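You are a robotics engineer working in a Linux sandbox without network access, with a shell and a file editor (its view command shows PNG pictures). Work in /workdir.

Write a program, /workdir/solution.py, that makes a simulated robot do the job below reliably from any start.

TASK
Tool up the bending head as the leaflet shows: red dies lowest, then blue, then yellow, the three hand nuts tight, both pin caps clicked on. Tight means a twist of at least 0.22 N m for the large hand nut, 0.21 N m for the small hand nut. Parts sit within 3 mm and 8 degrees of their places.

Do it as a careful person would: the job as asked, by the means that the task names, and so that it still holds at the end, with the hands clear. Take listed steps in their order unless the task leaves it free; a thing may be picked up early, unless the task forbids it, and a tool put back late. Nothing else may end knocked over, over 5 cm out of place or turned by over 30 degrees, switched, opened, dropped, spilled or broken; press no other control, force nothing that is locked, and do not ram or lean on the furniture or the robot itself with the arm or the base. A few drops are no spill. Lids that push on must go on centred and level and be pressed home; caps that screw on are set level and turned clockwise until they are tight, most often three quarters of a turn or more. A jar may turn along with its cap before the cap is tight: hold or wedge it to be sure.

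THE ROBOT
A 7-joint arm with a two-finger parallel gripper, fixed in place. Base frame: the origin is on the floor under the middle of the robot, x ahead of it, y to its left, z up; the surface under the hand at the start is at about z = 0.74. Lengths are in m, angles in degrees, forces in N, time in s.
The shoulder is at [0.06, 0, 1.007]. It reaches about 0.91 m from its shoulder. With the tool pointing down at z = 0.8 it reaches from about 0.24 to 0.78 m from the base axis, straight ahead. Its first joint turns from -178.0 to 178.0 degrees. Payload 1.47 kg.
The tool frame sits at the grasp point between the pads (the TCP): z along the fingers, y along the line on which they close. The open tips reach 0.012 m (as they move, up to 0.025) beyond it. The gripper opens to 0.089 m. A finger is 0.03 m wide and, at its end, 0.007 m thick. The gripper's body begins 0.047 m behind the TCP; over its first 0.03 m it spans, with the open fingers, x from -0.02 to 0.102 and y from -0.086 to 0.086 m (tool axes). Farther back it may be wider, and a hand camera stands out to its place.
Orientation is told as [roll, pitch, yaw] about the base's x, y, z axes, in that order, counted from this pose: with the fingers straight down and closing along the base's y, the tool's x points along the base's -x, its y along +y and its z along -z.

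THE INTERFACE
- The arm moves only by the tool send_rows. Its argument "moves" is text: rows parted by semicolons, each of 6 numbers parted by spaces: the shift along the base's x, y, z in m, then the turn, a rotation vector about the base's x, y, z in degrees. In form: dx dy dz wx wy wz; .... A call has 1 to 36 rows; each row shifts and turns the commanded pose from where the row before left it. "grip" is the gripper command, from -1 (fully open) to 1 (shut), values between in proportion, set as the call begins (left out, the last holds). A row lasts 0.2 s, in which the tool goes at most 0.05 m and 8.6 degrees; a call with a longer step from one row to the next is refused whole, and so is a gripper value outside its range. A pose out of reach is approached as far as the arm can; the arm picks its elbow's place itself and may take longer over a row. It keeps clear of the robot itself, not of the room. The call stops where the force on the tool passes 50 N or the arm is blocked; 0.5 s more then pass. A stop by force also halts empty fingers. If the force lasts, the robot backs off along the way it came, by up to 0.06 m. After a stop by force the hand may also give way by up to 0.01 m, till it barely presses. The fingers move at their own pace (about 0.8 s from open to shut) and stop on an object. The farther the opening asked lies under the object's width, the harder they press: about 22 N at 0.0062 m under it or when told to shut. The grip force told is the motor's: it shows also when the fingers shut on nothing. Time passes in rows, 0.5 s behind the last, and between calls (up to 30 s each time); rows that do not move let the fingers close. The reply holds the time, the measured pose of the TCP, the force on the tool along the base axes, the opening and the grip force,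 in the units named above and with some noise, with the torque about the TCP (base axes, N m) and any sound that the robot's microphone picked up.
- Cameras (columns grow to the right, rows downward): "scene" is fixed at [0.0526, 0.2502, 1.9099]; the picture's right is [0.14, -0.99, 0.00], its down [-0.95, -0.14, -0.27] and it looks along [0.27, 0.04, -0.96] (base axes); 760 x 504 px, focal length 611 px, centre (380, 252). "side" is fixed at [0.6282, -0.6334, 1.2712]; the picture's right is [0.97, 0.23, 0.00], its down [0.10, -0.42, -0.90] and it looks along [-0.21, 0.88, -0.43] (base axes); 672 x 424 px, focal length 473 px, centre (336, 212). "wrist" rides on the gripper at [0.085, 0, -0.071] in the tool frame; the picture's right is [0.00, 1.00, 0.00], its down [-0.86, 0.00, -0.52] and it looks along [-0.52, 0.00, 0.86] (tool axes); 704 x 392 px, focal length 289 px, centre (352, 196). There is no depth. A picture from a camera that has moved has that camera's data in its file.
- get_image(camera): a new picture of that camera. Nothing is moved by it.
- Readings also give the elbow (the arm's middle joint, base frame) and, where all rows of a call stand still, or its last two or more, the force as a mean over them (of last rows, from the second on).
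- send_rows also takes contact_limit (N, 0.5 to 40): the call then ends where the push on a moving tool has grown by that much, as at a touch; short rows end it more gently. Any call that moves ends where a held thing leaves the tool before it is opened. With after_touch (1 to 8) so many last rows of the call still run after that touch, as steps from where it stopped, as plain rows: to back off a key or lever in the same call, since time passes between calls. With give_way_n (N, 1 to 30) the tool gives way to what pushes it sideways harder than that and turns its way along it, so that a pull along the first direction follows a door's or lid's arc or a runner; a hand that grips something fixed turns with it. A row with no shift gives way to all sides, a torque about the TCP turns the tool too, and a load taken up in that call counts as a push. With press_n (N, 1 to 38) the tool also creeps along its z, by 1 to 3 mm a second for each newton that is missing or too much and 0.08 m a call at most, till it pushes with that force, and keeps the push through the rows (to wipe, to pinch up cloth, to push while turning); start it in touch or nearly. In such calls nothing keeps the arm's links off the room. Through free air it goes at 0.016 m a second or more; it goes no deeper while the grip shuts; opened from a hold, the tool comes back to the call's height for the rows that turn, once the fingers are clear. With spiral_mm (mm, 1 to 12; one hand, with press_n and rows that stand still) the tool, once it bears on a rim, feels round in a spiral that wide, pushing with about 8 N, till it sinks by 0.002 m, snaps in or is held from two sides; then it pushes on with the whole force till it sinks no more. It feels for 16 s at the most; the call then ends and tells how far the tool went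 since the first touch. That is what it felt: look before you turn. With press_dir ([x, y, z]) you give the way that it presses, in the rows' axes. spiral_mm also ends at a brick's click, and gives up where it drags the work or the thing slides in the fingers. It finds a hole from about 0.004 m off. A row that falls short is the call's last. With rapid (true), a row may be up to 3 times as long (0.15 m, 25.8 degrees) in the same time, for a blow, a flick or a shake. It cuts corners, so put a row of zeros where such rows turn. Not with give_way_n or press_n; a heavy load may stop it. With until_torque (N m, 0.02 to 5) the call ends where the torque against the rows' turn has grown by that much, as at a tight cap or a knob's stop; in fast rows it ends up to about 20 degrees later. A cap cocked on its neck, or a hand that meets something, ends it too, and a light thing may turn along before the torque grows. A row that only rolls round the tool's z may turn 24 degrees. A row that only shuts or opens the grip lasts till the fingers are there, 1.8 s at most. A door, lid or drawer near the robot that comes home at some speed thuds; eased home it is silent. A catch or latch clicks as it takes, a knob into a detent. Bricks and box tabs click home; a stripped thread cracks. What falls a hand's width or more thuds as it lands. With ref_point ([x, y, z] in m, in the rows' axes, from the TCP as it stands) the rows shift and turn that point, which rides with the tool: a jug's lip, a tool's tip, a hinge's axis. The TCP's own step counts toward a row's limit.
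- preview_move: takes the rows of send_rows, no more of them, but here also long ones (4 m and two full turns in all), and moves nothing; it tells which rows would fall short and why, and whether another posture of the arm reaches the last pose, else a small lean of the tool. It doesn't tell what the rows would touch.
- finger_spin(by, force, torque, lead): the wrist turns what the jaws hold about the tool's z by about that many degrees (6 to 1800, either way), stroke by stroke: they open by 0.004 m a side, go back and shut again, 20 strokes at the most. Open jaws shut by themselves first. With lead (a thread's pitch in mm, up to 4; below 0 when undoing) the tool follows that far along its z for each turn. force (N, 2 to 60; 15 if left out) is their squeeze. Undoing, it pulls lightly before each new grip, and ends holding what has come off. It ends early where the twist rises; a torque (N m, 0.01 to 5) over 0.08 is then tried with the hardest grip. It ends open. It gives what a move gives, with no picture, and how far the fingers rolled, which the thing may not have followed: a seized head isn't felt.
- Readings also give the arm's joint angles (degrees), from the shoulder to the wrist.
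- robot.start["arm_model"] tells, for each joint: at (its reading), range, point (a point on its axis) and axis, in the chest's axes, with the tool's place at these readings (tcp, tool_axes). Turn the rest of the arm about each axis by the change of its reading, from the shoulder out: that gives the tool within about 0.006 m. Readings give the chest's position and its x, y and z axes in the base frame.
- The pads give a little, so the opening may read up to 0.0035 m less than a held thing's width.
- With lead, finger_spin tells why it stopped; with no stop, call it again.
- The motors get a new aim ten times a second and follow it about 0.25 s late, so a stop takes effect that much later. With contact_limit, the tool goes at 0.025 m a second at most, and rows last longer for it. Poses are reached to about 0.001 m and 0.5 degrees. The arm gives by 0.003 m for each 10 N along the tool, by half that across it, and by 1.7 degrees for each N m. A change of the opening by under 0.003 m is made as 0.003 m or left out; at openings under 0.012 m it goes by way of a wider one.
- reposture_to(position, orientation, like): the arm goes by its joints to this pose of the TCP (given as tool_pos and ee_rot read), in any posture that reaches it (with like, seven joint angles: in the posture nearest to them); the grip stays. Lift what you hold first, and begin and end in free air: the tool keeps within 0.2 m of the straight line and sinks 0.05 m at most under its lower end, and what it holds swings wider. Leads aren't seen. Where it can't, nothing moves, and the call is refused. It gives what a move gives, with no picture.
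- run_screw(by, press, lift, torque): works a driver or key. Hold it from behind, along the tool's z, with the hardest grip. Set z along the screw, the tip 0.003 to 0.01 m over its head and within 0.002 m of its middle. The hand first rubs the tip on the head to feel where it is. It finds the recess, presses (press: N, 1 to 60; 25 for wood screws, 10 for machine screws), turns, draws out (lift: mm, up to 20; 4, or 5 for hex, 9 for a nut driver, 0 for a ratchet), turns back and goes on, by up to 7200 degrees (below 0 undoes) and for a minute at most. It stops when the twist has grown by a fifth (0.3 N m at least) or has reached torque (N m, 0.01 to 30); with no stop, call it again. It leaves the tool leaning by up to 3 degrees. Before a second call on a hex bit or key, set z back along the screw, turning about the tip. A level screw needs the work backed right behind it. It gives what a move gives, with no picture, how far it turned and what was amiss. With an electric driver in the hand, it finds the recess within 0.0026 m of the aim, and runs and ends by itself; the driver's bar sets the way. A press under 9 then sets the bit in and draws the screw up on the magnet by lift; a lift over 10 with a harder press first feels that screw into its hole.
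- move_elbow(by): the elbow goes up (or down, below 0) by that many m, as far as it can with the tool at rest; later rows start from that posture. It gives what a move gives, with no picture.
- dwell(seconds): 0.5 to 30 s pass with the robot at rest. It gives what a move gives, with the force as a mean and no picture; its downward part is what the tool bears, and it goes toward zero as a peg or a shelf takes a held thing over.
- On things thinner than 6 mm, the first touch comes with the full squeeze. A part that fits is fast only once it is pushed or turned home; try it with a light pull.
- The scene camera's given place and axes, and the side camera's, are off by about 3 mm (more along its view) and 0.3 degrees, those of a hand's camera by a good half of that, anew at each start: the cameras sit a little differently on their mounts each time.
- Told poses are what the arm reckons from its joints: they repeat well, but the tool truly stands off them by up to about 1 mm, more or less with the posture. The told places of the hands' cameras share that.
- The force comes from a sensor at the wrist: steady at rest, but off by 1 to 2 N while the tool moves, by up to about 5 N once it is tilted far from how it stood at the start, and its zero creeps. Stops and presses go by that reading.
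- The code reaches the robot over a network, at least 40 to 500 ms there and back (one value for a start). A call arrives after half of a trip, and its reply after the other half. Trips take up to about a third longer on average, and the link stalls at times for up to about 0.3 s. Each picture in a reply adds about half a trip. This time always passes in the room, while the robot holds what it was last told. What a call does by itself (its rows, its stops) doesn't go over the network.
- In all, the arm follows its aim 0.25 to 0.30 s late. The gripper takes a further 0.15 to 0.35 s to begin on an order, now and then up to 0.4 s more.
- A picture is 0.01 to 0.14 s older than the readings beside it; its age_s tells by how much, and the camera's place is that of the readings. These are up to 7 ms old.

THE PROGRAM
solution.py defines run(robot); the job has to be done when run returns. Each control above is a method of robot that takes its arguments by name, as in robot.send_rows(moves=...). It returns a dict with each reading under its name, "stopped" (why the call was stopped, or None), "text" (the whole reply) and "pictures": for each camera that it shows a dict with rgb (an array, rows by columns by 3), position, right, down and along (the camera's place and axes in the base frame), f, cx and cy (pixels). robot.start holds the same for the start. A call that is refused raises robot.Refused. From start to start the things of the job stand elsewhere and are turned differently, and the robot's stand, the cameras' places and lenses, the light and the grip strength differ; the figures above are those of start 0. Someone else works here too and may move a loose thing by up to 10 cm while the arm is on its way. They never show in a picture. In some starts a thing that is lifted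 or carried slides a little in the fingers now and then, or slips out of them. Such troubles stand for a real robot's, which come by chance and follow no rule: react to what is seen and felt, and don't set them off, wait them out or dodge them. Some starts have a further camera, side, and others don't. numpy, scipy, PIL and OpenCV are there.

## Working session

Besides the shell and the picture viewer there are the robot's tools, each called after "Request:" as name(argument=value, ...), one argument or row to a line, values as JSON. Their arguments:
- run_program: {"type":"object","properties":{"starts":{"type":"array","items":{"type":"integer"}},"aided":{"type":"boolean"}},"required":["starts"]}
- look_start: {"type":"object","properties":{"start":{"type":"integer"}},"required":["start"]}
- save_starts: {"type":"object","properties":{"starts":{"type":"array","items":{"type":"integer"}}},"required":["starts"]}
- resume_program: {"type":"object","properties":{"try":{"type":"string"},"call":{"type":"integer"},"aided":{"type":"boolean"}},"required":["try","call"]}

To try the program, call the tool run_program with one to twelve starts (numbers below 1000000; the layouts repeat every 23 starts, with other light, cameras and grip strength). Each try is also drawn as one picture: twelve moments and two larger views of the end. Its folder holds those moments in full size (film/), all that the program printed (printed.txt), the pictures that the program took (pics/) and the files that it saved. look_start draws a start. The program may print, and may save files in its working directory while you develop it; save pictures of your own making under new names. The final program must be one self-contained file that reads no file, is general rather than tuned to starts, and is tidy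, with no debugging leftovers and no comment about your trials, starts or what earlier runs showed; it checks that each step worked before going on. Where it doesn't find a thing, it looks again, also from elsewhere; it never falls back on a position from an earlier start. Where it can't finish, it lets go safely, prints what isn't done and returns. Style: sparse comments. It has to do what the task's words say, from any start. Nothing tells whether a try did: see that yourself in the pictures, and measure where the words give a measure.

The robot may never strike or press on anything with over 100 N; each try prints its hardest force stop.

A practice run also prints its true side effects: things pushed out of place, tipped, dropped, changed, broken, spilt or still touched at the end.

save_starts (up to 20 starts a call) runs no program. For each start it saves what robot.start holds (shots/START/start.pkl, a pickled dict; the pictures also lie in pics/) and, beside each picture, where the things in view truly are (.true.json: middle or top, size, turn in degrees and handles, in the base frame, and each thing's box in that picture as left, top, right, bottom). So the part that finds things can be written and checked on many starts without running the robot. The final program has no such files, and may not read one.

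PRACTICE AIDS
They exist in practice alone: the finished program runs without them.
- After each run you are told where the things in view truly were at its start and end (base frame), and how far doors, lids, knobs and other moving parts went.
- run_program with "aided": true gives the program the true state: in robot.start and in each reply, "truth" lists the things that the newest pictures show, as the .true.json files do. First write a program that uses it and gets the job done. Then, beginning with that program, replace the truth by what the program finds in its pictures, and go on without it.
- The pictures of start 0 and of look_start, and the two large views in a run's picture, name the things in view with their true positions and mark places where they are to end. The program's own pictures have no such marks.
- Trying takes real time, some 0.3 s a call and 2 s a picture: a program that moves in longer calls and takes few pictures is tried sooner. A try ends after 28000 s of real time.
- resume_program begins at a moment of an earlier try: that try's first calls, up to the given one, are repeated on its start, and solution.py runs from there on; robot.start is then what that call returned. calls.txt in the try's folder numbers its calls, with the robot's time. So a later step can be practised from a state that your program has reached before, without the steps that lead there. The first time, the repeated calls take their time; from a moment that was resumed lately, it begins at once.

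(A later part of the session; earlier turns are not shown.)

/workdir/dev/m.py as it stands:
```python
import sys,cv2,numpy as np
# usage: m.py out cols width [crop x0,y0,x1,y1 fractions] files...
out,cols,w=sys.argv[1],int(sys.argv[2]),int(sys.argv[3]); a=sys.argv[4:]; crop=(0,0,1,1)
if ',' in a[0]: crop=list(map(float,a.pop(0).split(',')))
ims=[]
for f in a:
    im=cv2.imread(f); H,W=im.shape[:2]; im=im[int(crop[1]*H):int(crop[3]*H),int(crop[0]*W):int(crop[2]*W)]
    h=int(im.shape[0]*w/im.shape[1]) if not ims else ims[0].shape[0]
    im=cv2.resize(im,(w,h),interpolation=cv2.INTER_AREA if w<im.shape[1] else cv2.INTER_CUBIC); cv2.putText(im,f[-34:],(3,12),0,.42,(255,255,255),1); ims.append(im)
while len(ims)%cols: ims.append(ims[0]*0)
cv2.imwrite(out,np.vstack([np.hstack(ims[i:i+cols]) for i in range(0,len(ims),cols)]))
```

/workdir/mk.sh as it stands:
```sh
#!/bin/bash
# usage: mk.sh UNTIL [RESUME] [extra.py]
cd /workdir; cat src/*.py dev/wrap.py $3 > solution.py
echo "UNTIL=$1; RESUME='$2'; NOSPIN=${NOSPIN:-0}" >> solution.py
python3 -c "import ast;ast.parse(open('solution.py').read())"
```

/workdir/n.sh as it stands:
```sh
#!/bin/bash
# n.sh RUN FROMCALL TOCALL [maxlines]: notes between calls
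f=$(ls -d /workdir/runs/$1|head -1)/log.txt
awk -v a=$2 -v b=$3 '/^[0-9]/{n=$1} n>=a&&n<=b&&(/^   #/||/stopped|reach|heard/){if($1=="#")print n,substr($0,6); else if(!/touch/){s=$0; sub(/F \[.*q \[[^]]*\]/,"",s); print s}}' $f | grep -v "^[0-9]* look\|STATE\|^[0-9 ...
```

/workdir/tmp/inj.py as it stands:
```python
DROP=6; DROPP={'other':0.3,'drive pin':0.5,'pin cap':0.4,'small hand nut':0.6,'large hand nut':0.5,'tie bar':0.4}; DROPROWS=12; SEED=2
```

```bash
cd /workdir && cp -r src tmp/src_v4 && echo "DROP=6; DROPP={'other':0.25,'drive pin':0.5,'pin cap':0.4,'small hand nut':0.6,'large hand nut':0.5,'tie bar':0.4}; DROPROWS=12; SEED=3" > tmp/inj.py && NOSPIN=1 ./mk.sh 19 '' tmp/inj.py
```

```text
(no output)
```

Request:
run_program(
  starts=[1,2,5,6,9,11,12,15,18,19],
)

```text
start 1: the program ran to its end; ended at 2693 s after 1082 calls; force stops 0; side effects: none; picture: runs/024_start1/film.png
truly, at the start (base frame, m): large bend die middle [0.299, 0.633, 0.755], turned -130.0 degrees; medium bend die middle [0.209, 0.393, 0.753], turned -15.0 degrees; small bend die middle [0.437, 0.624, 0.751], turned -69.0 degrees; large clamp die middle [0.03, 0.686, 0.755], turned 167.0 degrees; medium clamp die middle [0.123, 0.699, 0.753], turned -144.0 degrees; small clamp die middle [0.205, 0.803, 0.751], turned 47.0 degrees; large wiper die middle [0.523, 0.219, 0.755], turned 176.0 degrees; medium wiper die middle [0.318, 0.301, 0.753], turned -140.0 degrees; small wiper die middle [0.522, 0.05, 0.751], turned -61.0 degrees; large pressure die middle [0.571, 0.14, 0.755], turned -139.0 degrees; medium pressure die middle [0.601, 0.372, 0.753], turned 69.0 degrees; small pressure die middle [0.656, 0.029, 0.751], turned 132.0 degrees; drive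 pin middle [0.211, 0.677, 0.799], turned 54.0 degrees; tie bar middle [0.726, 0.172, 0.748], turned 175.0 degrees; small hand nut middle [0.387, 0.21, 0.754], turned -156.0 degrees; large hand nut middle [0.225, 0.519, 0.754], turned -33.0 degrees
truly, at the end (base frame, m): large bend die middle [0.43, 0.43, 0.795], turned -45.0 degrees; medium bend die middle [0.43, 0.43, 0.823], turned -45.0 degrees; small bend die middle [0.43, 0.43, 0.847], turned -45.0 degrees; large clamp die middle [0.399, 0.483, 0.795], turned -45.0 degrees; medium clamp die middle [0.399, 0.483, 0.823], turned -45.0 degrees; small clamp die middle [0.398, 0.482, 0.847], turned -45.0 degrees; large wiper die middle [0.451, 0.38, 0.795], turned -43.0 degrees; medium wiper die middle [0.451, 0.381, 0.823], turned -45.0 degrees; small wiper die middle [0.451, 0.381, 0.847], turned -45.0 degrees; large pressure die middle [0.403, 0.346, 0.795], turned -45.0 degrees; medium pressure die middle [0.404, 0.346, 0.823], turned -45.0 degrees; small pressure die middle [0.403, 0.346, 0.847], turned -45.0 degrees; drive pin middle [0.26, 0.664, 0.747], turned 19.0 degrees; tie bar middle [0.47, 0.417, 0.866], turned 171.0 degrees; small hand nut middle [0.465, 0.374, 0.877], turned 74.0 degrees; large hand nut middle [0.424, 0.424, 0.896], turned -165.0 degrees
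INJECT yellow bend die [-183.  103.   66.] call 95
OK yellow bend die 62s 39
INJECT drive pin [-161.   52.  218.] call 133
FAIL drive pin CAP call 351
INJECT red clamp die [-395.  -44.   82.] call 381
OK red clamp die 245s 104
INJECT pin cap [ 12. -75. 179.] call 674
FAIL pin cap CAP call 933
INJECT tie bar [281.  71.  86.] call 966
OK tie bar 62s 38
INJECT large hand nut [ -22. -123.  173.] call 1004
OK large hand nut 58s 46
fitted 16
calls 1082 real 2802 s

start 2: the program ran to its end; ended at 2261 s after 1019 calls; force stops 0; side effects: none; picture: runs/024_start2/film.png
truly, at the start (base frame, m): large bend die middle [0.414, 0.304, 0.755], turned 80.0 degrees; medium bend die middle [0.061, 0.713, 0.753], turned 160.0 degrees; small bend die middle [0.374, 0.676, 0.751], turned 85.0 degrees; large clamp die middle [0.143, 0.437, 0.755], turned 6.0 degrees; medium clamp die middle [0.28, 0.618, 0.753], turned 52.0 degrees; small clamp die middle [0.088, 0.545, 0.751], turned 116.0 degrees; large wiper die middle [0.566, 0.144, 0.755], turned -8.0 degrees; medium wiper die middle [0.688, -0.03, 0.753], turned 53.0 degrees; small wiper die middle [0.679, 0.061, 0.751], turned -122.0 degrees; large pressure die middle [0.842, 0.248, 0.755], turned 44.0 degrees; medium pressure die middle [0.683, 0.435, 0.753], turned 133.0 degrees; small pressure die middle [0.624, 0.218, 0.751], turned -58.0 degrees; drive pin middle [0.218, 0.663, 0.799], turned 38.0 degrees; tie bar middle [0.718, 0.313, 0.748], turned -52.0 degrees; small hand nut middle [0.365, 0.53, 0.754], turned -1.0 degrees; large hand nut middle [0.169, 0.563, 0.754], turned 135.0 degrees
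truly, at the end (base frame, m): large bend die middle [0.501, 0.43, 0.795], turned -45.0 degrees; medium bend die middle [0.501, 0.43, 0.823], turned -44.0 degrees; small bend die middle [0.501, 0.43, 0.847], turned -45.0 degrees; large clamp die middle [0.47, 0.482, 0.795], turned -45.0 degrees; medium clamp die middle [0.47, 0.483, 0.823], turned -45.0 degrees; small clamp die middle [0.47, 0.483, 0.847], turned -45.0 degrees; large wiper die middle [0.521, 0.381, 0.795], turned -44.0 degrees; medium wiper die middle [0.522, 0.38, 0.823], turned -45.0 degrees; small wiper die middle [0.521, 0.381, 0.847], turned -45.0 degrees; large pressure die middle [0.474, 0.346, 0.795], turned -45.0 degrees; medium pressure die middle [0.474, 0.347, 0.823], turned -45.0 degrees; small pressure die middle [0.474, 0.347, 0.847], turned -45.0 degrees; drive pin middle [0.516, 0.45, 0.826], turned 23.0 degrees; tie bar middle [0.542, 0.417, 0.866], turned -8.0 degrees; small hand nut middle [0.535, 0.374, 0.877], turned 16.0 degrees; large hand nut middle [0.495, 0.424, 0.896], turned -44.0 degrees
INJECT red bend die [  28. -136.  129.] call 47
OK red bend die 154s 85
INJECT yellow bend die [-143.  -49.   86.] call 169
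OK yellow bend die 99s 56
INJECT yellow clamp die [-319. -125.   74.] call 294
OK yellow clamp die 98s 44
INJECT yellow wiper die [316. -90.  75.] call 374
OK yellow wiper die 364s 176
INJECT blue pressure die [247. -35.  79.] call 604
OK blue pressure die 209s 103
INJECT yellow pressure die [150. -52. 176.] call 689
OK yellow pressure die 173s 86
FAIL large hand nut the large hand nut could not be fitted call 1019
fitted 18
calls 1019 real 1954 s

start 5: the program ran to its end; ended at 1538 s after 756 calls; force stops 0; side effects: none; picture: runs/024_start5/film.png
truly, at the start (base frame, m): large bend die middle [0.485, 0.072, 0.755], turned 42.0 degrees; medium bend die middle [0.382, 0.075, 0.753], turned 170.0 degrees; small bend die middle [0.665, 0.006, 0.751], turned -60.0 degrees; large clamp die middle [0.495, 0.174, 0.755], turned 147.0 degrees; medium clamp die middle [0.694, 0.191, 0.753], turned -109.0 degrees; small clamp die middle [0.372, -0.051, 0.751], turned -106.0 degrees; large wiper die middle [0.381, -0.432, 0.755], turned -143.0 degrees; medium wiper die middle [0.341, -0.324, 0.753], turned -74.0 degrees; small wiper die middle [0.587, -0.399, 0.751], turned -105.0 degrees; large pressure die middle [0.439, -0.648, 0.755], turned 63.0 degrees; medium pressure die middle [0.644, -0.545, 0.753], turned 76.0 degrees; small pressure die middle [0.548, -0.554, 0.751], turned -104.0 degrees; drive pin middle [0.509, 0.274, 0.799], turned -18.0 degrees; tie bar middle [0.699, -0.331, 0.748], turned -120.0 degrees; small hand nut middle [0.654, -0.227, 0.754], turned 91.0 degrees; large hand nut middle [0.431, -0.266, 0.754], turned -16.0 degrees
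truly, at the end (base frame, m): large bend die middle [0.558, -0.15, 0.795], turned -90.0 degrees; medium bend die middle [0.558, -0.15, 0.823], turned -90.0 degrees; small bend die middle [0.558, -0.15, 0.847], turned -90.0 degrees; large clamp die middle [0.574, -0.091, 0.795], turned -90.0 degrees; medium clamp die middle [0.574, -0.091, 0.823], turned -90.0 degrees; small clamp die middle [0.572, -0.091, 0.847], turned -90.0 degrees; large wiper die middle [0.538, -0.2, 0.795], turned -89.0 degrees; medium wiper die middle [0.538, -0.2, 0.823], turned -90.0 degrees; small wiper die middle [0.538, -0.2, 0.847], turned -90.0 degrees; large pressure die middle [0.48, -0.19, 0.795], turned -90.0 degrees; medium pressure die middle [0.48, -0.19, 0.823], turned -90.0 degrees; small pressure die middle [0.48, -0.19, 0.847], turned -90.0 degrees; drive pin middle [0.584, -0.147, 0.826], turned -78.0 degrees; tie bar middle [0.578, -0.188, 0.866], turned -54.0 degrees; small hand nut middle [0.543, -0.214, 0.877], turned 150.0 degrees; large hand nut middle [0.605, -0.225, 0.896], turned -90.0 degrees
INJECT yellow bend die [-133.   93.  167.] call 115
OK yellow bend die 124s 79
INJECT blue pressure die [299.  20.  77.] call 342
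OK blue pressure die 73s 57
INJECT pin cap [ 78. -66. 179.] call 477
OK pin cap 213s 101
INJECT small hand nut [135.  78. 160.] call 555
OK small hand nut 273s 115
fitted 19
calls 756 real 1406 s

start 6: the program ran to its end; ended at 2261 s after 843 calls; force stops 0; side effects: none; picture: runs/024_start6/film.png
truly, at the start (base frame, m): large bend die middle [0.352, 0.7, 0.755], turned 6.0 degrees; medium bend die middle [0.24, 0.471, 0.753], turned 37.0 degrees; small bend die middle [0.341, 0.564, 0.751], turned 147.0 degrees; large clamp die middle [0.45, 0.525, 0.755], turned 84.0 degrees; medium clamp die middle [0.268, 0.642, 0.753], turned -100.0 degrees; small clamp die middle [0.145, 0.656, 0.751], turned 5.0 degrees; large wiper die middle [0.602, -0.108, 0.755], turned -44.0 degrees; medium wiper die middle [0.368, 0.185, 0.753], turned -67.0 degrees; small wiper die middle [0.729, 0.14, 0.751], turned 39.0 degrees; large pressure die middle [0.517, 0.03, 0.755], turned -35.0 degrees; medium pressure die middle [0.556, 0.197, 0.753], turned -45.0 degrees; small pressure die middle [0.43, 0.104, 0.751], turned -44.0 degrees; drive pin middle [0.117, 0.49, 0.799], turned 18.0 degrees; tie bar middle [0.718, 0.278, 0.748], turned -152.0 degrees; small hand nut middle [0.597, 0.369, 0.754], turned -141.0 degrees; large hand nut middle [0.165, 0.379, 0.754], turned -160.0 degrees
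truly, at the end (base frame, m): large bend die middle [0.43, 0.359, 0.795], turned -45.0 degrees; medium bend die middle [0.43, 0.359, 0.823], turned -45.0 degrees; small bend die middle [0.43, 0.359, 0.847], turned -45.0 degrees; large clamp die middle [0.399, 0.412, 0.795], turned -45.0 degrees; medium clamp die middle [0.399, 0.412, 0.823], turned -45.0 degrees; small clamp die middle [0.399, 0.411, 0.847], turned -45.0 degrees; large wiper die middle [0.451, 0.31, 0.795], turned -45.0 degrees; medium wiper die middle [0.451, 0.31, 0.823], turned -45.0 degrees; small wiper die middle [0.451, 0.31, 0.847], turned -45.0 degrees; large pressure die middle [0.404, 0.276, 0.795], turned -45.0 degrees; medium pressure die middle [0.477, 0.156, 0.753], turned -169.0 degrees; small pressure die middle [0.43, 0.103, 0.751], turned -43.0 degrees; drive pin middle [0.446, 0.379, 0.826], turned 30.0 degrees; tie bar middle [0.471, 0.347, 0.866], turned -9.0 degrees; small hand nut middle [0.465, 0.303, 0.877], turned -105.0 degrees; large hand nut middle [0.516, 0.339, 0.896], turned 15.0 degrees
INJECT yellow bend die [-183.   87.   84.] call 115
OK yellow bend die 64s 40
INJECT drive pin [-187.  -25.  185.] call 155
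OK drive pin 215s 89
INJECT blue wiper die [ 72. -43. 188.] call 318
OK blue wiper die 462s 165
INJECT yellow wiper die [221.  59.  75.] call 483
OK yellow wiper die 193s 86
INJECT blue pressure die [103. -38. 185.] call 587
FAIL blue pressure die the blue pressure die could not be fitted call 716
INJECT small hand nut [106. 119. 176.] call 729
OK small hand nut 112s 69
fitted 15
calls 843 real 2300 s

start 9: the program ran to its end; ended at 1972 s after 790 calls; force stops 0; side effects: none; picture: runs/024_start9/film.png
truly, at the start (base frame, m): large bend die middle [0.113, 0.634, 0.755], turned -113.0 degrees; medium bend die middle [0.105, 0.49, 0.753], turned -64.0 degrees; small bend die middle [0.274, 0.666, 0.751], turned -42.0 degrees; large clamp die middle [-0.003, 0.75, 0.755], turned -138.0 degrees; medium clamp die middle [0.182, 0.455, 0.753], turned -43.0 degrees; small clamp die middle [0.495, 0.345, 0.751], turned -62.0 degrees; large wiper die middle [0.411, 0.259, 0.755], turned 16.0 degrees; medium wiper die middle [0.588, 0.248, 0.753], turned 60.0 degrees; small wiper die middle [0.377, 0.175, 0.751], turned -39.0 degrees; large pressure die middle [0.52, 0.145, 0.755], turned -26.0 degrees; medium pressure die middle [0.603, 0.062, 0.753], turned 132.0 degrees; small pressure die middle [0.753, 0.148, 0.751], turned -138.0 degrees; drive pin middle [0.16, 0.777, 0.799], turned 58.0 degrees; tie bar middle [0.681, 0.387, 0.748], turned 113.0 degrees; small hand nut middle [0.454, 0.603, 0.754], turned -96.0 degrees; large hand nut middle [0.357, 0.315, 0.754], turned 33.0 degrees
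truly, at the end (base frame, m): large bend die middle [0.394, 0.465, 0.795], turned -45.0 degrees; medium bend die middle [0.395, 0.465, 0.823], turned -45.0 degrees; small bend die middle [0.395, 0.465, 0.847], turned -45.0 degrees; large clamp die middle [0.364, 0.518, 0.795], turned -45.0 degrees; medium clamp die middle [0.364, 0.517, 0.823], turned -45.0 degrees; small clamp die middle [0.364, 0.518, 0.847], turned -45.0 degrees; large wiper die middle [0.415, 0.416, 0.795], turned -43.0 degrees; medium wiper die middle [0.416, 0.416, 0.823], turned -46.0 degrees; small wiper die middle [0.416, 0.416, 0.847], turned -46.0 degrees; large pressure die middle [0.368, 0.381, 0.795], turned -45.0 degrees; medium pressure die middle [0.367, 0.382, 0.823], turned -45.0 degrees; small pressure die middle [0.368, 0.382, 0.847], turned -45.0 degrees; drive pin middle [0.406, 0.554, 0.77], turned 1.0 degrees; tie bar middle [0.436, 0.453, 0.866], turned -9.0 degrees; small hand nut middle [0.429, 0.409, 0.877], turned -106.0 degrees; large hand nut middle [0.389, 0.46, 0.896], turned -46.0 degrees
FAIL drive pin there is no room to put down the drive pin call 125
INJECT blue clamp die [-99. -62. 168.] call 176
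OK blue clamp die 202s 110
INJECT blue pressure die [ 40. -70. 186.] call 377
OK blue pressure die 443s 116
INJECT yellow pressure die [404.  45.  76.] call 492
OK yellow pressure die 79s 38
INJECT small hand nut [-214.   21.   81.] call 569
OK small hand nut 228s 109
INJECT tie bar [186.  81.  73.] call 695
OK tie bar 113s 58
INJECT large hand nut [ -25. -120.  183.] call 735
OK large hand nut 85s 48
fitted 18
calls 790 real 1729 s

start 11: the program ran to its end; ended at 1829 s after 913 calls; force stops 0; side effects: none; picture: runs/024_start11/film.png
truly, at the start (base frame, m): large bend die middle [0.435, 0.391, 0.755], turned -83.0 degrees; medium bend die middle [0.317, 0.64, 0.753], turned 135.0 degrees; small bend die middle [0.626, 0.423, 0.751], turned -77.0 degrees; large clamp die middle [0.621, 0.621, 0.755], turned 50.0 degrees; medium clamp die middle [0.529, 0.381, 0.753], turned 45.0 degrees; small clamp die middle [0.534, 0.632, 0.751], turned 47.0 degrees; large wiper die middle [0.493, 0.013, 0.755], turned 55.0 degrees; medium wiper die middle [0.396, 0.0, 0.753], turned 1.0 degrees; small wiper die middle [0.663, -0.055, 0.751], turned 44.0 degrees; large pressure die middle [0.505, -0.197, 0.755], turned -127.0 degrees; medium pressure die middle [0.678, -0.161, 0.753], turned 28.0 degrees; small pressure die middle [0.379, -0.259, 0.751], turned 149.0 degrees; drive pin middle [0.525, 0.487, 0.799], turned 24.0 degrees; tie bar middle [0.359, -0.102, 0.748], turned 138.0 degrees; small hand nut middle [0.258, -0.07, 0.754], turned -173.0 degrees; large hand nut middle [0.342, 0.295, 0.754], turned 21.0 degrees
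truly, at the end (base frame, m): large bend die middle [0.508, 0.2, 0.795], turned -90.0 degrees; medium bend die middle [0.508, 0.2, 0.823], turned -90.0 degrees; small bend die middle [0.508, 0.2, 0.847], turned -90.0 degrees; large clamp die middle [0.524, 0.258, 0.795], turned -90.0 degrees; medium clamp die middle [0.523, 0.259, 0.823], turned -90.0 degrees; small clamp die middle [0.523, 0.259, 0.847], turned -90.0 degrees; large wiper die middle [0.488, 0.15, 0.795], turned -91.0 degrees; medium wiper die middle [0.488, 0.15, 0.823], turned -90.0 degrees; small wiper die middle [0.488, 0.151, 0.847], turned -90.0 degrees; large pressure die middle [0.43, 0.161, 0.795], turned -89.0 degrees; medium pressure die middle [0.43, 0.16, 0.823], turned -90.0 degrees; small pressure die middle [0.43, 0.16, 0.847], turned -90.0 degrees; drive pin middle [0.715, 0.258, 0.747], turned -28.0 degrees; tie bar middle [0.528, 0.163, 0.866], turned 126.0 degrees; small hand nut middle [0.493, 0.136, 0.877], turned 90.0 degrees; large hand nut middle [0.5, 0.2, 0.896], turned -90.0 degrees
INJECT red bend die [ -3.   8. 195.] call 47
OK red bend die 184s 118
FAIL drive pin there is no room to put down the drive pin call 274
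INJECT red clamp die [-253.   -9.   92.] call 308
OK red clamp die 118s 94
INJECT red wiper die [146.  -0.  98.] call 441
OK red wiper die 85s 39
INJECT red pressure die [322.  14.  84.] call 516
OK red pressure die 235s 105
INJECT blue pressure die [298. 157.  79.] call 640
OK blue pressure die 187s 104
INJECT pin cap [  3. -15. 194.] call 742
OK pin cap 78s 44
fitted 18
calls 913 real 1659 s

start 12: the program ran to its end; ended at 2038 s after 852 calls; force stops 0; side effects: none; picture: runs/024_start12/film.png
truly, at the start (base frame, m): large bend die middle [0.204, 0.625, 0.755], turned 172.0 degrees; medium bend die middle [0.276, 0.293, 0.753], turned 55.0 degrees; small bend die middle [0.31, 0.544, 0.751], turned -73.0 degrees; large clamp die middle [0.153, 0.349, 0.755], turned -116.0 degrees; medium clamp die middle [0.322, 0.679, 0.753], turned 35.0 degrees; small clamp die middle [0.095, 0.44, 0.751], turned 72.0 degrees; large wiper die middle [0.629, -0.041, 0.755], turned 139.0 degrees; medium wiper die middle [0.718, 0.326, 0.753], turned -20.0 degrees; small wiper die middle [0.423, 0.163, 0.751], turned -132.0 degrees; large pressure die middle [0.486, 0.034, 0.755], turned 53.0 degrees; medium pressure die middle [0.8, 0.191, 0.753], turned -80.0 degrees; small pressure die middle [0.573, 0.119, 0.751], turned 75.0 degrees; drive pin middle [0.065, 0.535, 0.799], turned 50.0 degrees; tie bar middle [0.502, 0.249, 0.748], turned 74.0 degrees; small hand nut middle [0.46, 0.465, 0.754], turned -128.0 degrees; large hand nut middle [0.305, 0.184, 0.754], turned -13.0 degrees
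truly, at the end (base frame, m): large bend die middle [0.394, 0.394, 0.795], turned -45.0 degrees; medium bend die middle [0.395, 0.395, 0.823], turned -45.0 degrees; small bend die middle [0.373, 0.584, 0.751], turned 179.0 degrees; large clamp die middle [0.363, 0.446, 0.795], turned -45.0 degrees; medium clamp die middle [0.363, 0.447, 0.823], turned -45.0 degrees; small clamp die middle [0.363, 0.447, 0.847], turned -45.0 degrees; large wiper die middle [0.415, 0.345, 0.795], turned -43.0 degrees; medium wiper die middle [0.415, 0.346, 0.823], turned -45.0 degrees; small wiper die middle [0.416, 0.345, 0.847], turned -45.0 degrees; large pressure die middle [0.367, 0.311, 0.795], turned -45.0 degrees; medium pressure die middle [0.368, 0.311, 0.823], turned -45.0 degrees; small pressure die middle [0.368, 0.311, 0.847], turned -45.0 degrees; drive pin middle [0.065, 0.535, 0.799], turned 50.0 degrees; tie bar middle [0.502, 0.249, 0.748], turned 74.0 degrees; small hand nut middle [0.429, 0.339, 0.877], turned 136.0 degrees; large hand nut middle [0.305, 0.184, 0.754], turned -13.0 degrees
INJECT blue bend die [-10. -72. 180.] call 77
OK blue bend die 106s 56
INJECT yellow bend die [-58.  30. 176.] call 133
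INJECT small hand nut [-112.   85.  115.] call 202
INJECT large hand nut [-121.  121.   85.] call 250
FAIL yellow bend die CAP call 352
INJECT red clamp die [-87. -41. 172.] call 365
OK red clamp die 112s 62
INJECT blue clamp die [-261.  102.   76.] call 428
OK blue clamp die 69s 39
fitted 14
calls 852 real 1993 s

start 15: the program ran to its end; ended at 2315 s after 1051 calls; force stops 0; side effects: none; picture: runs/024_start15/film.png
truly, at the start (base frame, m): large bend die middle [0.241, 0.518, 0.755], turned -40.0 degrees; medium bend die middle [0.064, 0.552, 0.753], turned 34.0 degrees; small bend die middle [-0.032, 0.707, 0.751], turned 82.0 degrees; large clamp die middle [0.203, 0.643, 0.755], turned -141.0 degrees; medium clamp die middle [0.174, 0.41, 0.753], turned -103.0 degrees; small clamp die middle [-0.003, 0.475, 0.751], turned 41.0 degrees; large wiper die middle [0.602, 0.219, 0.755], turned -82.0 degrees; medium wiper die middle [0.536, 0.497, 0.753], turned -50.0 degrees; small wiper die middle [0.634, -0.002, 0.751], turned -2.0 degrees; large pressure die middle [0.47, 0.222, 0.755], turned -78.0 degrees; medium pressure die middle [0.568, 0.319, 0.753], turned 46.0 degrees; small pressure die middle [0.526, 0.066, 0.751], turned 70.0 degrees; drive pin middle [0.179, 0.74, 0.799], turned 23.0 degrees; tie bar middle [0.743, 0.24, 0.748], turned 17.0 degrees; small hand nut middle [0.244, 0.23, 0.754], turned 157.0 degrees; large hand nut middle [0.38, 0.186, 0.754], turned 148.0 degrees
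truly, at the end (base frame, m): large bend die middle [0.394, 0.395, 0.795], turned -44.0 degrees; medium bend die middle [0.394, 0.394, 0.823], turned -44.0 degrees; small bend die middle [0.394, 0.395, 0.847], turned -45.0 degrees; large clamp die middle [0.363, 0.447, 0.795], turned -45.0 degrees; medium clamp die middle [0.364, 0.448, 0.823], turned -45.0 degrees; small clamp die middle [0.363, 0.446, 0.847], turned -45.0 degrees; large wiper die middle [0.416, 0.346, 0.795], turned -46.0 degrees; medium wiper die middle [0.415, 0.346, 0.823], turned -45.0 degrees; small wiper die middle [0.415, 0.345, 0.847], turned -45.0 degrees; large pressure die middle [0.367, 0.312, 0.795], turned -44.0 degrees; medium pressure die middle [0.368, 0.311, 0.823], turned -45.0 degrees; small pressure die middle [0.368, 0.311, 0.847], turned -45.0 degrees; drive pin middle [0.177, 0.742, 0.799], turned 26.0 degrees; tie bar middle [0.435, 0.382, 0.866], turned -9.0 degrees; small hand nut middle [0.429, 0.339, 0.877], turned 15.0 degrees; large hand nut middle [0.389, 0.389, 0.896], turned 75.0 degrees
FAIL drive pin the drive pin could not be fitted call 341
INJECT blue clamp die [-121.  -66.  141.] call 387
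OK blue clamp die 223s 88
INJECT yellow wiper die [330. -30.  75.] call 536
OK yellow wiper die 96s 55
INJECT pin cap [  57. -133.  157.] call 662
OK pin cap 86s 47
INJECT large hand nut [ 116. -143.   78.] call 833
FAIL large hand nut CAP call 1051
fitted 17
calls 1051 real 2214 s

start 18: the program ran to its end; ended at 2362 s after 1018 calls; force stops 0; side effects: none; picture: runs/024_start18/film.png
truly, at the start (base frame, m): large bend die middle [0.31, 0.331, 0.755], turned -151.0 degrees; medium bend die middle [0.21, 0.518, 0.753], turned -24.0 degrees; small bend die middle [0.146, 0.656, 0.751], turned 39.0 degrees; large clamp die middle [-0.006, 0.652, 0.755], turned -126.0 degrees; medium clamp die middle [0.123, 0.767, 0.753], turned -30.0 degrees; small clamp die middle [0.265, 0.683, 0.751], turned 65.0 degrees; large wiper die middle [0.517, 0.093, 0.755], turned -13.0 degrees; medium wiper die middle [0.495, 0.508, 0.753], turned 99.0 degrees; small wiper die middle [0.437, 0.191, 0.751], turned 155.0 degrees; large pressure die middle [0.689, 0.205, 0.755], turned -30.0 degrees; medium pressure die middle [0.585, 0.14, 0.753], turned -24.0 degrees; small pressure die middle [0.768, 0.333, 0.751], turned 14.0 degrees; drive pin middle [0.08, 0.582, 0.799], turned 29.0 degrees; tie bar middle [0.396, 0.264, 0.748], turned -143.0 degrees; small hand nut middle [0.636, 0.418, 0.754], turned 61.0 degrees; large hand nut middle [0.097, 0.456, 0.754], turned 153.0 degrees
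truly, at the end (base frame, m): large bend die middle [0.395, 0.465, 0.795], turned -45.0 degrees; medium bend die middle [0.395, 0.465, 0.823], turned -45.0 degrees; small bend die middle [0.395, 0.465, 0.847], turned -45.0 degrees; large clamp die middle [0.364, 0.517, 0.795], turned -45.0 degrees; medium clamp die middle [0.364, 0.517, 0.823], turned -45.0 degrees; small clamp die middle [0.363, 0.518, 0.847], turned -45.0 degrees; large wiper die middle [0.415, 0.416, 0.795], turned -44.0 degrees; medium wiper die middle [0.416, 0.416, 0.823], turned -45.0 degrees; small wiper die middle [0.416, 0.416, 0.847], turned -45.0 degrees; large pressure die middle [0.367, 0.382, 0.795], turned -45.0 degrees; medium pressure die middle [0.368, 0.382, 0.823], turned -45.0 degrees; small pressure die middle [0.368, 0.382, 0.847], turned -45.0 degrees; drive pin middle [0.41, 0.485, 0.826], turned -27.0 degrees; tie bar middle [0.436, 0.453, 0.866], turned -9.0 degrees; small hand nut middle [0.638, 0.408, 0.753], turned 71.0 degrees; large hand nut middle [0.389, 0.46, 0.896], turned 15.0 degrees
INJECT red bend die [188. -12.  74.] call 65
OK red bend die 129s 62
INJECT yellow bend die [-234.   -8.   94.] call 127
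OK yellow bend die 301s 103
INJECT yellow clamp die [-280.    0.   70.] call 303
OK yellow clamp die 65s 41
INJECT red pressure die [265.  23.  84.] call 399
OK red pressure die 192s 86
INJECT pin cap [ -44. -127.  154.] call 539
OK pin cap 254s 109
INJECT small hand nut [168. 112. 104.] call 742
FAIL small hand nut CAP call 960
fitted 18
calls 1018 real 2188 s

start 19: the program ran to its end; ended at 1504 s after 691 calls; force stops 0; side effects: none; picture: runs/024_start19/film.png
truly, at the start (base frame, m): large bend die middle [-0.002, 0.626, 0.755], turned 145.0 degrees; medium bend die middle [0.241, 0.385, 0.753], turned -107.0 degrees; small bend die middle [0.309, 0.285, 0.751], turned -77.0 degrees; large clamp die middle [0.35, 0.696, 0.755], turned -58.0 degrees; medium clamp die middle [0.348, 0.521, 0.753], turned 148.0 degrees; small clamp die middle [0.133, 0.628, 0.751], turned -21.0 degrees; large wiper die middle [0.567, 0.472, 0.755], turned -85.0 degrees; medium wiper die middle [0.681, 0.359, 0.753], turned 17.0 degrees; small wiper die middle [0.663, 0.161, 0.751], turned -33.0 degrees; large pressure die middle [0.556, -0.025, 0.755], turned 115.0 degrees; medium pressure die middle [0.668, 0.007, 0.753], turned 49.0 degrees; small pressure die middle [0.466, 0.092, 0.751], turned 126.0 degrees; drive pin middle [0.239, 0.643, 0.799], turned 16.0 degrees; tie bar middle [0.831, 0.151, 0.748], turned 18.0 degrees; small hand nut middle [0.325, 0.456, 0.754], turned 36.0 degrees; large hand nut middle [0.494, 0.613, 0.754], turned -45.0 degrees
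truly, at the end (base frame, m): large bend die middle [0.465, 0.394, 0.795], turned -45.0 degrees; medium bend die middle [0.465, 0.394, 0.823], turned -45.0 degrees; small bend die middle [0.466, 0.395, 0.847], turned -45.0 degrees; large clamp die middle [0.435, 0.447, 0.795], turned -45.0 degrees; medium clamp die middle [0.435, 0.447, 0.823], turned -45.0 degrees; small clamp die middle [0.434, 0.447, 0.847], turned -45.0 degrees; large wiper die middle [0.486, 0.346, 0.795], turned -46.0 degrees; medium wiper die middle [0.486, 0.345, 0.823], turned -45.0 degrees; small wiper die middle [0.486, 0.345, 0.847], turned -45.0 degrees; large pressure die middle [0.438, 0.311, 0.795], turned -45.0 degrees; medium pressure die middle [0.438, 0.311, 0.823], turned -45.0 degrees; small pressure die middle [0.439, 0.312, 0.847], turned -45.0 degrees; drive pin middle [0.481, 0.414, 0.826], turned 0.0 degrees; tie bar middle [0.506, 0.382, 0.866], turned 171.0 degrees; small hand nut middle [0.5, 0.339, 0.877], turned -105.0 degrees; large hand nut middle [0.46, 0.389, 0.896], turned 135.0 degrees
INJECT blue clamp die [-142.   18.  168.] call 183
OK blue clamp die 147s 85
INJECT blue wiper die [285. -18.  72.] call 305
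OK blue wiper die 53s 39
INJECT yellow pressure die [ 181. -165.   76.] call 400
OK yellow pressure die 78s 39
INJECT pin cap [161. -37. 137.] call 439
OK pin cap 88s 45
INJECT tie bar [342. -26.  73.] call 573
OK tie bar 89s 42
INJECT large hand nut [ 108. -142.  163.] call 658
OK large hand nut 87s 46
fitted 19
calls 691 real 1294 s
```

```bash
cd /workdir; ./n.sh 024_start9 105 128 12; echo; ./n.sh 024_start11 255 276 12; echo; ./n.sh 024_start15 105 200 22; echo; ./n.sh 024_start2 900 1019 22
```

```text
105 lower yellow bend die end [ -4.6 7.58 118.15] short 0 True calls 1
109 seat yellow bend die [-0.37 -0.14 -0.21 0 0 0.24] 0.99
115 grip drive pin [-387 61 58] [ 83 779 855 7 3 -20] cost 22 w 18 skew 0 stops 0 open 30
121 hold drive pin  ([ 3.7 , -0.91, 4.11]), [0.18, 3.86, 0.06])) 0.89
123 hold drive pin  ([-5.11, 0.27, -2.5 ]), [-0.19, -3.36, -0.04])) 0.87
123 SETBACK the drive pin has shifted in the hand
125 hold drive pin  ([ 0.32, -0.11, -0.3 ]), [ 0.04, -0.09, 0.01])) 0.86
125 FAIL there is no room to put down the drive pin

256 lower drive pin end [ -3.46 32.79 151.31] short 0 False calls 9
259 hold drive pin  ([-27.91, -0.11, -8.61]), [ 0.02, -18.15, -0.01])) 0.81
261 hold drive pin  ([-0.18, 0.05, -0.21]), [-0, 0, 0])) 0.84
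271 lower drive pin end [ 0.68 25.67 149.98] short 0 False calls 9
272 SETBACK the drive pin does not go on
274 hold drive pin  False 0.59
274 FAIL there is no room to put down the drive pin
275 573.9 let_go 1 {'grip': 0.46} [ -0 25.3 251.8] ['heard: thud']

109 grip yellow bend die [-523 -72 11] [ 98 709 763 -15 -0 0] cost 0 w 72 skew 0 stops 0 open 84
114 228.6 travel 36 [-436.5 -26.8 65.7] ['stopped in row 7: the held thing left the tool
114 SETBACK stopped in row 7: the held thing left the tool
119 seat yellow bend die None
122 changes [[-494, -46, 10]]
124 examine yellow bend die ([-490, -48, 11]), 'down', [-0, -0, -1]), '0.99', False) 3.8s
127 grip yellow bend die [-490 -48 11] [ 94 699 763 -3 -0 0] cost 0 w 72 skew 0 stops 0 open 84
133 hold yellow bend die  ([-1.15, 0.18, -0.68]), [ 0 , -0 , 0.26])) 0.93
135 lower yellow bend die end [ -3.08 8.19 117.98] short 0 True calls 1
139 seat yellow bend die [-0.49 0.22 -0.05 0 0 0.06] 1.00
145 grip drive pin [-397 100 58] [ 81 747 856 9 2 -10] cost 16 w 18 skew 0 stops 0 open 30
149 303.2 line 6 [-395.8 98.7 160.2] ['stopped in row 6: the held thing left the tool
149 SETBACK the drive pin slipped out of the hand
154 seat drive pin None
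156 seat yellow bend die [-0.21 0 0.38 0 0 0.28] 1.00
159 changes []
161 suspects drive pin [] 1.6s
163 suspects drive pin [] 1.1s
165 suspects drive pin [] 2.1s
167 suspects drive pin [] 2.2s
169 suspects drive pin [] 1.0s
171 suspects drive pin [] 1.4s

901 hold small hand nut  ([ 0.53, -0.83, 0.05]), [ 0.28, -3.56, -0.78])) 0.69
906 setdown small hand nut [-216 -24 13] down [-0 -0 -1] 11s
917 examine small hand nut ([-215, -23, 13]), 'down', [-0, -0, -1]), '0.84', False_) 14.9s
920 grip small hand nut [-215 -23 13] [ 65 621 780 -30 -0 0] cost 0 w 26 skew 0 stops 0 open 38
926 hold small hand nut  ([ 0.98, -0.48, -0.23]), [-0 , 0 , 0.21])) 0.76
928 lower small hand nut end [ 64.04 -8.2 158.22] short 0 True calls 1
934 seat small hand nut [ 0.26 -0.25 7.15 0 0 0.15] 0.87
940 grip tie bar [236 79 8] [ 28 723 769 -79 -10 -2] cost 42 w 28 skew 0 stops 1 open 40
945 hold tie bar  ([ 0.14, -0.39, -0.15]), [-0.03, -0 , 0.18])) 0.89
950 setdown tie bar [216 0 8] down [-0 -0 -1] 9s
955 examine tie bar ([216, 1, 8]), 'down', [-0, -0, -1]), '1.00', False) 3.5s
958 grip tie bar [216 1 8] [ 23 649 769 -88 -0 0] cost 0 w 28 skew 0 stops 0 open 40
964 hold tie bar  ([ 0.18, -0.28, 0.22]), [ 0 , 0 , -0.16])) 0.98
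966 lower tie bar end [ 58.24 42.48 147.37] short 0 True calls 1
970 seat tie bar [ 0.1 0.24 -0.23 0 0 0.18] 0.98
976 grip large hand nut [-328 -134 13] [ 79 572 779 -3 -0 0] cost 0 w 37 skew 0 stops 0 open 49
982 hold large hand nut  ([ 0.56, -0.39, -0.79]), [1.18, 0.74, 0.82])) 0.77
984 lower large hand nut end [ -0.57 -0.18 172.77] short 0 True calls 1
990 seat large hand nut [-0.16 0.04 8.71 0 0 0.69] 0.81
996 grip large hand nut [ 118 -158 13] [ 29 468 779 2 -0 -0] cost 0 w 37 skew 0 stops 0 open 49
1002 hold large hand nut  ([ 0.33, -0.2 , -0.92]), [-0 , 0 , 0.25])) 0.71
1004 lower large hand nut end [ 75.02 54.77 172.33] short 0 True calls 1
```

```bash
cd /workdir && ./n.sh 024_start2 1004 1019 12; echo; ./n.sh 024_start11 47 257 50 | grep -v "move_elbow"; grep "grip drive pin" runs/021_*/log.txt runs/024_*/log.txt | grep " 58\.\]" | grep -v "cost 0" | cut -c1-140
```

```text
1004 lower large hand nut end [ 75.02 54.77 172.33] short 0 True calls 1
1009 2247.4 travel 6 [ 49.3 84.2 216.2] ['out of reach, approached as far as the arm can: row 4 (row 4: the arm is stretched; short by 0.014 m and 0.0
1009 SETBACK None
1011 2249.2 travel 5 [ 48.3 85.1 213.8] ['out of reach, approached as far as the arm can: row 3 (row 3: the arm is stretched; short by 0.013 m and 0.0
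1012 2250.7 travel 5 [ 48.3 84.8 215.2] ['out of reach, approached as far as the arm can: row 3 (row 3: the arm is stretched; short by 0.013 m and 0.0
1013 2252.3 travel 5 [ 48.9 84.9 214.9] ['out of reach, approached as far as the arm can: row 3 (row 3: the arm is stretched; short by 0.014 m and 0.0
1014 2253.7 travel 5 [ 49.1 84.3 214.7] ['out of reach, approached as far as the arm can: row 3 (row 3: the arm is stretched; short by 0.014 m and 0.0
1015 2255.1 travel 5 [ 47.6 84.7 214.8] ['out of reach, approached as far as the arm can: row 3 (row 3: the arm is stretched; short by 0.014 m and 0.0
1016 2256.6 travel 5 [ 49.2 84.5 213.5] ['out of reach, approached as far as the arm can: row 3 (row 3: the arm is stretched; short by 0.013 m and 0.0
1017 2258.1 travel 5 [ 48.8 84.7 216.1] ['out of reach, approached as far as the arm can: row 3 (row 3: the arm is stretched; short by 0.013 m and 0.0
1018 2259.5 travel 5 [ 48.8 84.6 214.9] ['out of reach, approached as far as the arm can: row 3 (row 3: the arm is stretched; short by 0.014 m and 0.0
1019 2260.9 travel 5 [ 47.8 85.1 214.9] ['out of reach, approached as far as the arm can: row 3 (row 3: the arm is stretched; short by 0.013 m and 0.0

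47 SETBACK a held thing left the tool
52 seat red bend die None
55 changes [[-282, -11, 10]]
64 examine red bend die ([-274, -23, 15]), 'down', [ 0, -0, 1]), '0.80', True_) 15.0s
66 grip red bend die [-274 -23 15] [ 49 630 764 -16 -6 -19] cost 29 w 72 skew 0 stops 3.242176870748299 open 84
71 hold red bend die  ([ 0.2 , 0.21, -0.39]), [0.52, 1.27, 0.71])) 0.93
76 setdown red bend die [-240 -48 15] down [ 0 -0 1] 9s
87 examine red bend die ([-240, -47, 15]), 'down', [ 0, -0, 1]), '0.92', True_) 16.5s
89 grip red bend die [-240 -47 15] [ 49 588 765 -61 26 15] cost 25 w 72 skew 0 stops 2.1210884353741495 open 79
94 hold red bend die  ([0.13, 0.25, 0.03]), [0.2 , 0 , 0.34])) 0.73
99 setdown red bend die [-240 -48 28] down [-1 -0 -0] 12s
110 examine red bend die ([-234, -42, 28]), 'down', [-1, -0, -0]), '0.71', True_) 15.0s
112 grip red bend die [-234 -42 28] [ 47 589 773 -90 30 -0] cost 19 w 72 skew 0 stops 1 open 84
117 hold red bend die  ([-0.05, 0.77, 0.24]), [-0.36, -0 , -0.61])) 0.81
122 setdown red bend die [-240 -48 15] down [-0 -0 -1] 9s
127 examine red bend die ([-240, -48, 15]), 'down', [-0, -0, -1]), '1.00', False) 3.2s
130 grip red bend die [-240 -48 15] [ 48 589 771 90 0 -0] cost 0 w 72 skew 0 stops 0 open 84
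136 hold red bend die  ([0.57, 0.72, 0.16]), [-0 , -0 , 0.03])) 0.96
138 lower red bend die end [-4.23 8.7 70.23] short 30 True calls 1
142 seat red bend die [-0.15 0.11 0.23 0 0 4.47] 0.97
152 seat red bend die [-0.24 -0.02 0.23 0 0 -0.12] 0.99
158 grip blue bend die [-440 -182 13] [ 68 688 767 68 -0 -0] cost 0 w 72 skew 0 stops 0 open 84
163 336.1 travel 36 [-381.3 -125.9 71 ] ['stopped in row 9: the held thing left the tool
163 SETBACK stopped in row 9: the held thing left the tool
168 seat blue bend die None
171 changes [[-412, -143, 10]]
173 examine blue bend die ([-408, -145, 13]), 'down', [-0, -0, -1]), '1.00', False) 4.4s
176 grip blue bend die [-408 -146 13] [ 64 673 767 -119 0 0] cost 0 w 72 skew 0 stops 0 open 84
182 hold blue bend die  ([-0.42, -0.3 , -0.29]), [ 0 , -0 , -0.3])) 1.00
184 lower blue bend die end [-4.77 8.38 96.78] short 4 True calls 1
188 seat blue bend die [ 0.42 0.07 -0.19 0 0 0.25] 0.97
194 grip yellow bend die [-223 127 11] [ 37 708 763 67 -0 -0] cost 0 w 72 skew 0 stops 0 open 84
200 hold yellow bend die  ([ 0.23, -0.35, -0.15]), [ 0 , -0 , -0.39])) 0.99
202 lower yellow bend die end [ -4 8.42 118.73] short 0 True calls 1
206 seat yellow bend die [ 0.03 0.15 -0.18 0 0 -0.34] 0.98
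212 grip drive pin [-295 38 58] [ 46 687 860 -16 -0 0] cost 0 w 18 skew 0 stops 0 open 30
218 hold drive pin  ([-0.85, -0.19, 0.24]), [ 0, 0, -0])) 0.79
228 lower drive pin end [ -3.49 33.82 146.81] short 0 False calls 9
231 hold drive pin  ([-0.99, -0.13, 1.35]), [0, 0, 0])) 0.81
241 lower drive pin end [ -3.87 34.75 148.16] short 0 False calls 9
244 hold drive pin  ([-15.59, -0.06, 1.09]), [ 0.31, -8.6 , -0.02])) 0.68
246 hold drive pin  ([-0.42, 0.05, 0.79]), [-0, -0, 0])) 0.84
256 lower drive pin end [ -3.46 32.79 151.31] short 0 False calls 9
runs/021_start20/log.txt:   # grip drive pin [-412.   79.   58.] [ 37. 767. 856.  -7.  -2. -20.] cost 22 w 18 skew 0 stops 0 open 30
runs/021_start9/log.txt:   # grip drive pin [-386.   61.   58.] [ 83. 779. 855.   7.   3. -20.] cost 22 w 18 skew 0 stops 0 open 30
runs/024_start15/log.txt:   # grip drive pin [-397.  100.   58.] [ 81. 747. 856.   9.   2. -10.] cost 16 w 18 skew 0 stops 0 open 30
runs/024_start9/log.txt:   # grip drive pin [-387.   61.   58.] [ 83. 779. 855.   7.   3. -20.] cost 22 w 18 skew 0 stops 0 open 30
```

```bash
cd /workdir/runs/024_start11 && grep -E "^(21[2-9]|22[0-8]|23[2-9]|24[01]) " log.txt | sed 's/  */ /g; s/q \[[^]]*\]//' | cut -c1-170; python3 ../../dev/m.py /workdir/tmp/m.png 4 450 0.35,0.3,0.65,1 0206_seat*.jpg 0218_hold*.jpg 0231_hold*.jpg 0244_hold*.jpg
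```

```text
212 get_image {'camera': 'wrist'}
213 438.5 line 2 [-293.9 38.6 158.3] F [0.0, 0.1, 0.1] M [-0.01, -0.01, 0.0] w 29.5 0.1  
214 440.7 line 8 {'contact_limit': 6.0} [-294. 38.6 120.1] F [0.2, 0.2, 0.0] M [-0.04, 0.02, 0.0] w 29.5 0.0  
215 442.1 grasp 1 {'grip': 1.0} [-294.1 38.6 120.1] F [0.2, 0.2, 0.0] M [-0.02, 0.02, 0.0] w 18.0 25.1  
216 443.8 line 6 [-294.7 38.4 163.5] F [0.1, 0.5, -0.8] M [-0.08, 0.0, 0.0] w 18.0 24.8  
217 448.7 travel 20 [ -3.7 33.7 247.7] F [0.0, 0.1, -0.1] M [-0.01, -0.01, -0.01] w 18.0 25.1  
218 get_image {'camera': 'wrist'}
219 449.6 line 1 [ -3.7 33.9 237. ] F [0.1, 0.3, -0.5] M [-0.04, 0.0, 0.0] w 18.0 25.1  
220 451.6 lower 25 {'contact_limit': 5.0} [ -4.1 34.5 232.8] F [0.2, 0.2, 0.6] M [-0.03, 0.04, 0.0] w 18.0 24.6  ['stopped in row 7 touch']
221 456.3 lower 21 [ -3.7 34.2 232.7] F [-0.1, 0.3, 3.0] M [-0.01, 0.05, 0.0] w 18.0 25.4  
222 457.7 lower 22 {'contact_limit': 5.0} [ -4.1 34.6 232.6] F [0.6, 0.7, 1.2] M [0.03, -0.04, 0.0] w 18.0 25.1  ['stopped in row 4 touch']
223 462.4 lower 21 [ -3.8 33.9 232.7] F [0.1, 0.2, 0.4] M [0.02, -0.05, 0.0] w 18.0 25.1  
224 463.7 lower 22 {'contact_limit': 5.0} [ -3.8 34.5 232.6] F [0.4, 0.3, 0.4] M [0.04, -0.03, 0.0] w 18.0 24.9  ['stopped in row 4 touch']
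225 468.5 lower 21 [ -3.9 34.2 232.6] F [0.2, 0.3, 0.3] M [-0.03, 0.01, 0.0] w 18.0 24.6  
226 469.9 lower 22 {'contact_limit': 5.0} [ -3.9 34.4 232.4] F [0.1, 0.3, 0.5] M [-0.02, 0.0, 0.01] w 18.0 25.0  ['stopped in row 4 touch']
227 474.6 lower 21 [ -3.4 34. 232.4] F [0.2, 0.1, 0.0] M [-0.03, -0.01, 0.0] w 18.0 24.6  
228 476.0 lower 21 {'contact_limit': 5.0} [ -3.9 34.7 232.2] F [0.0, 0.2, 0.0] M [-0.03, 0.04, 0.0] w 18.0 24.4  ['stopped in row 4 touch']
232 479.9 line 1 [ -4. 34.6 240.6] F [0.0, 0.0, -0.2] M [0.01, -0.01, 0.01] w 18.0 24.8  
233 482.1 lower 25 {'contact_limit': 5.0} [ -4.4 35.7 232. ] F [-0.1, 0.2, 0.1] M [-0.03, 0.03, 0.0] w 18.0 24.5  ['stopped in row 8 touch']
234 486.9 lower 21 [ -4.1 35.1 231.8] F [0.1, 0.6, 2.8] M [0.01, 0.0, 0.01] w 18.0 24.5  
235 488.1 lower 20 {'contact_limit': 5.0} [ -4.5 35.8 231.2] F [0.3, 0.3, 1.0] M [0.01, -0.02, 0.0] w 18.0 25.1  ['stopped in row 4 touch']
236 492.9 lower 21 [ -4.4 35.3 231. ] F [0.1, 0.0, 0.1] M [-0.02, -0.02, 0.0] w 18.0 24.6  
237 494.0 lower 20 {'contact_limit': 5.0} [ -4.6 35.6 230.7] F [0.0, 0.2, 0.2] M [0.01, -0.03, 0.0] w 18.0 25.1  ['stopped in row 3 touch']
238 498.8 lower 21 [ -4.1 35.3 230.6] F [0.2, -0.1, 0.2] M [0.0, 0.02, 0.01] w 18.0 24.9  
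239 499.9 lower 19 {'contact_limit': 5.0} [ -4.4 35.7 230.1] F [0.2, 0.0, -0.4] M [0.0, 0.02, 0.0] w 18.0 24.8  ['stopped in row 3 touch']
240 504.6 lower 21 [ -3.9 35. 230.1] F [0.1, 0.1, 0.0] M [-0.05, -0.01, 0.01] w 18.0 24.8  
241 505.7 lower 19 {'contact_limit': 5.0} [ -3.9 34.6 229.2] F [0.0, 0.2, -0.4] M [-0.02, 0.0, 0.01] w 18.0 24.5  ['stopped in row 3 touch']
```

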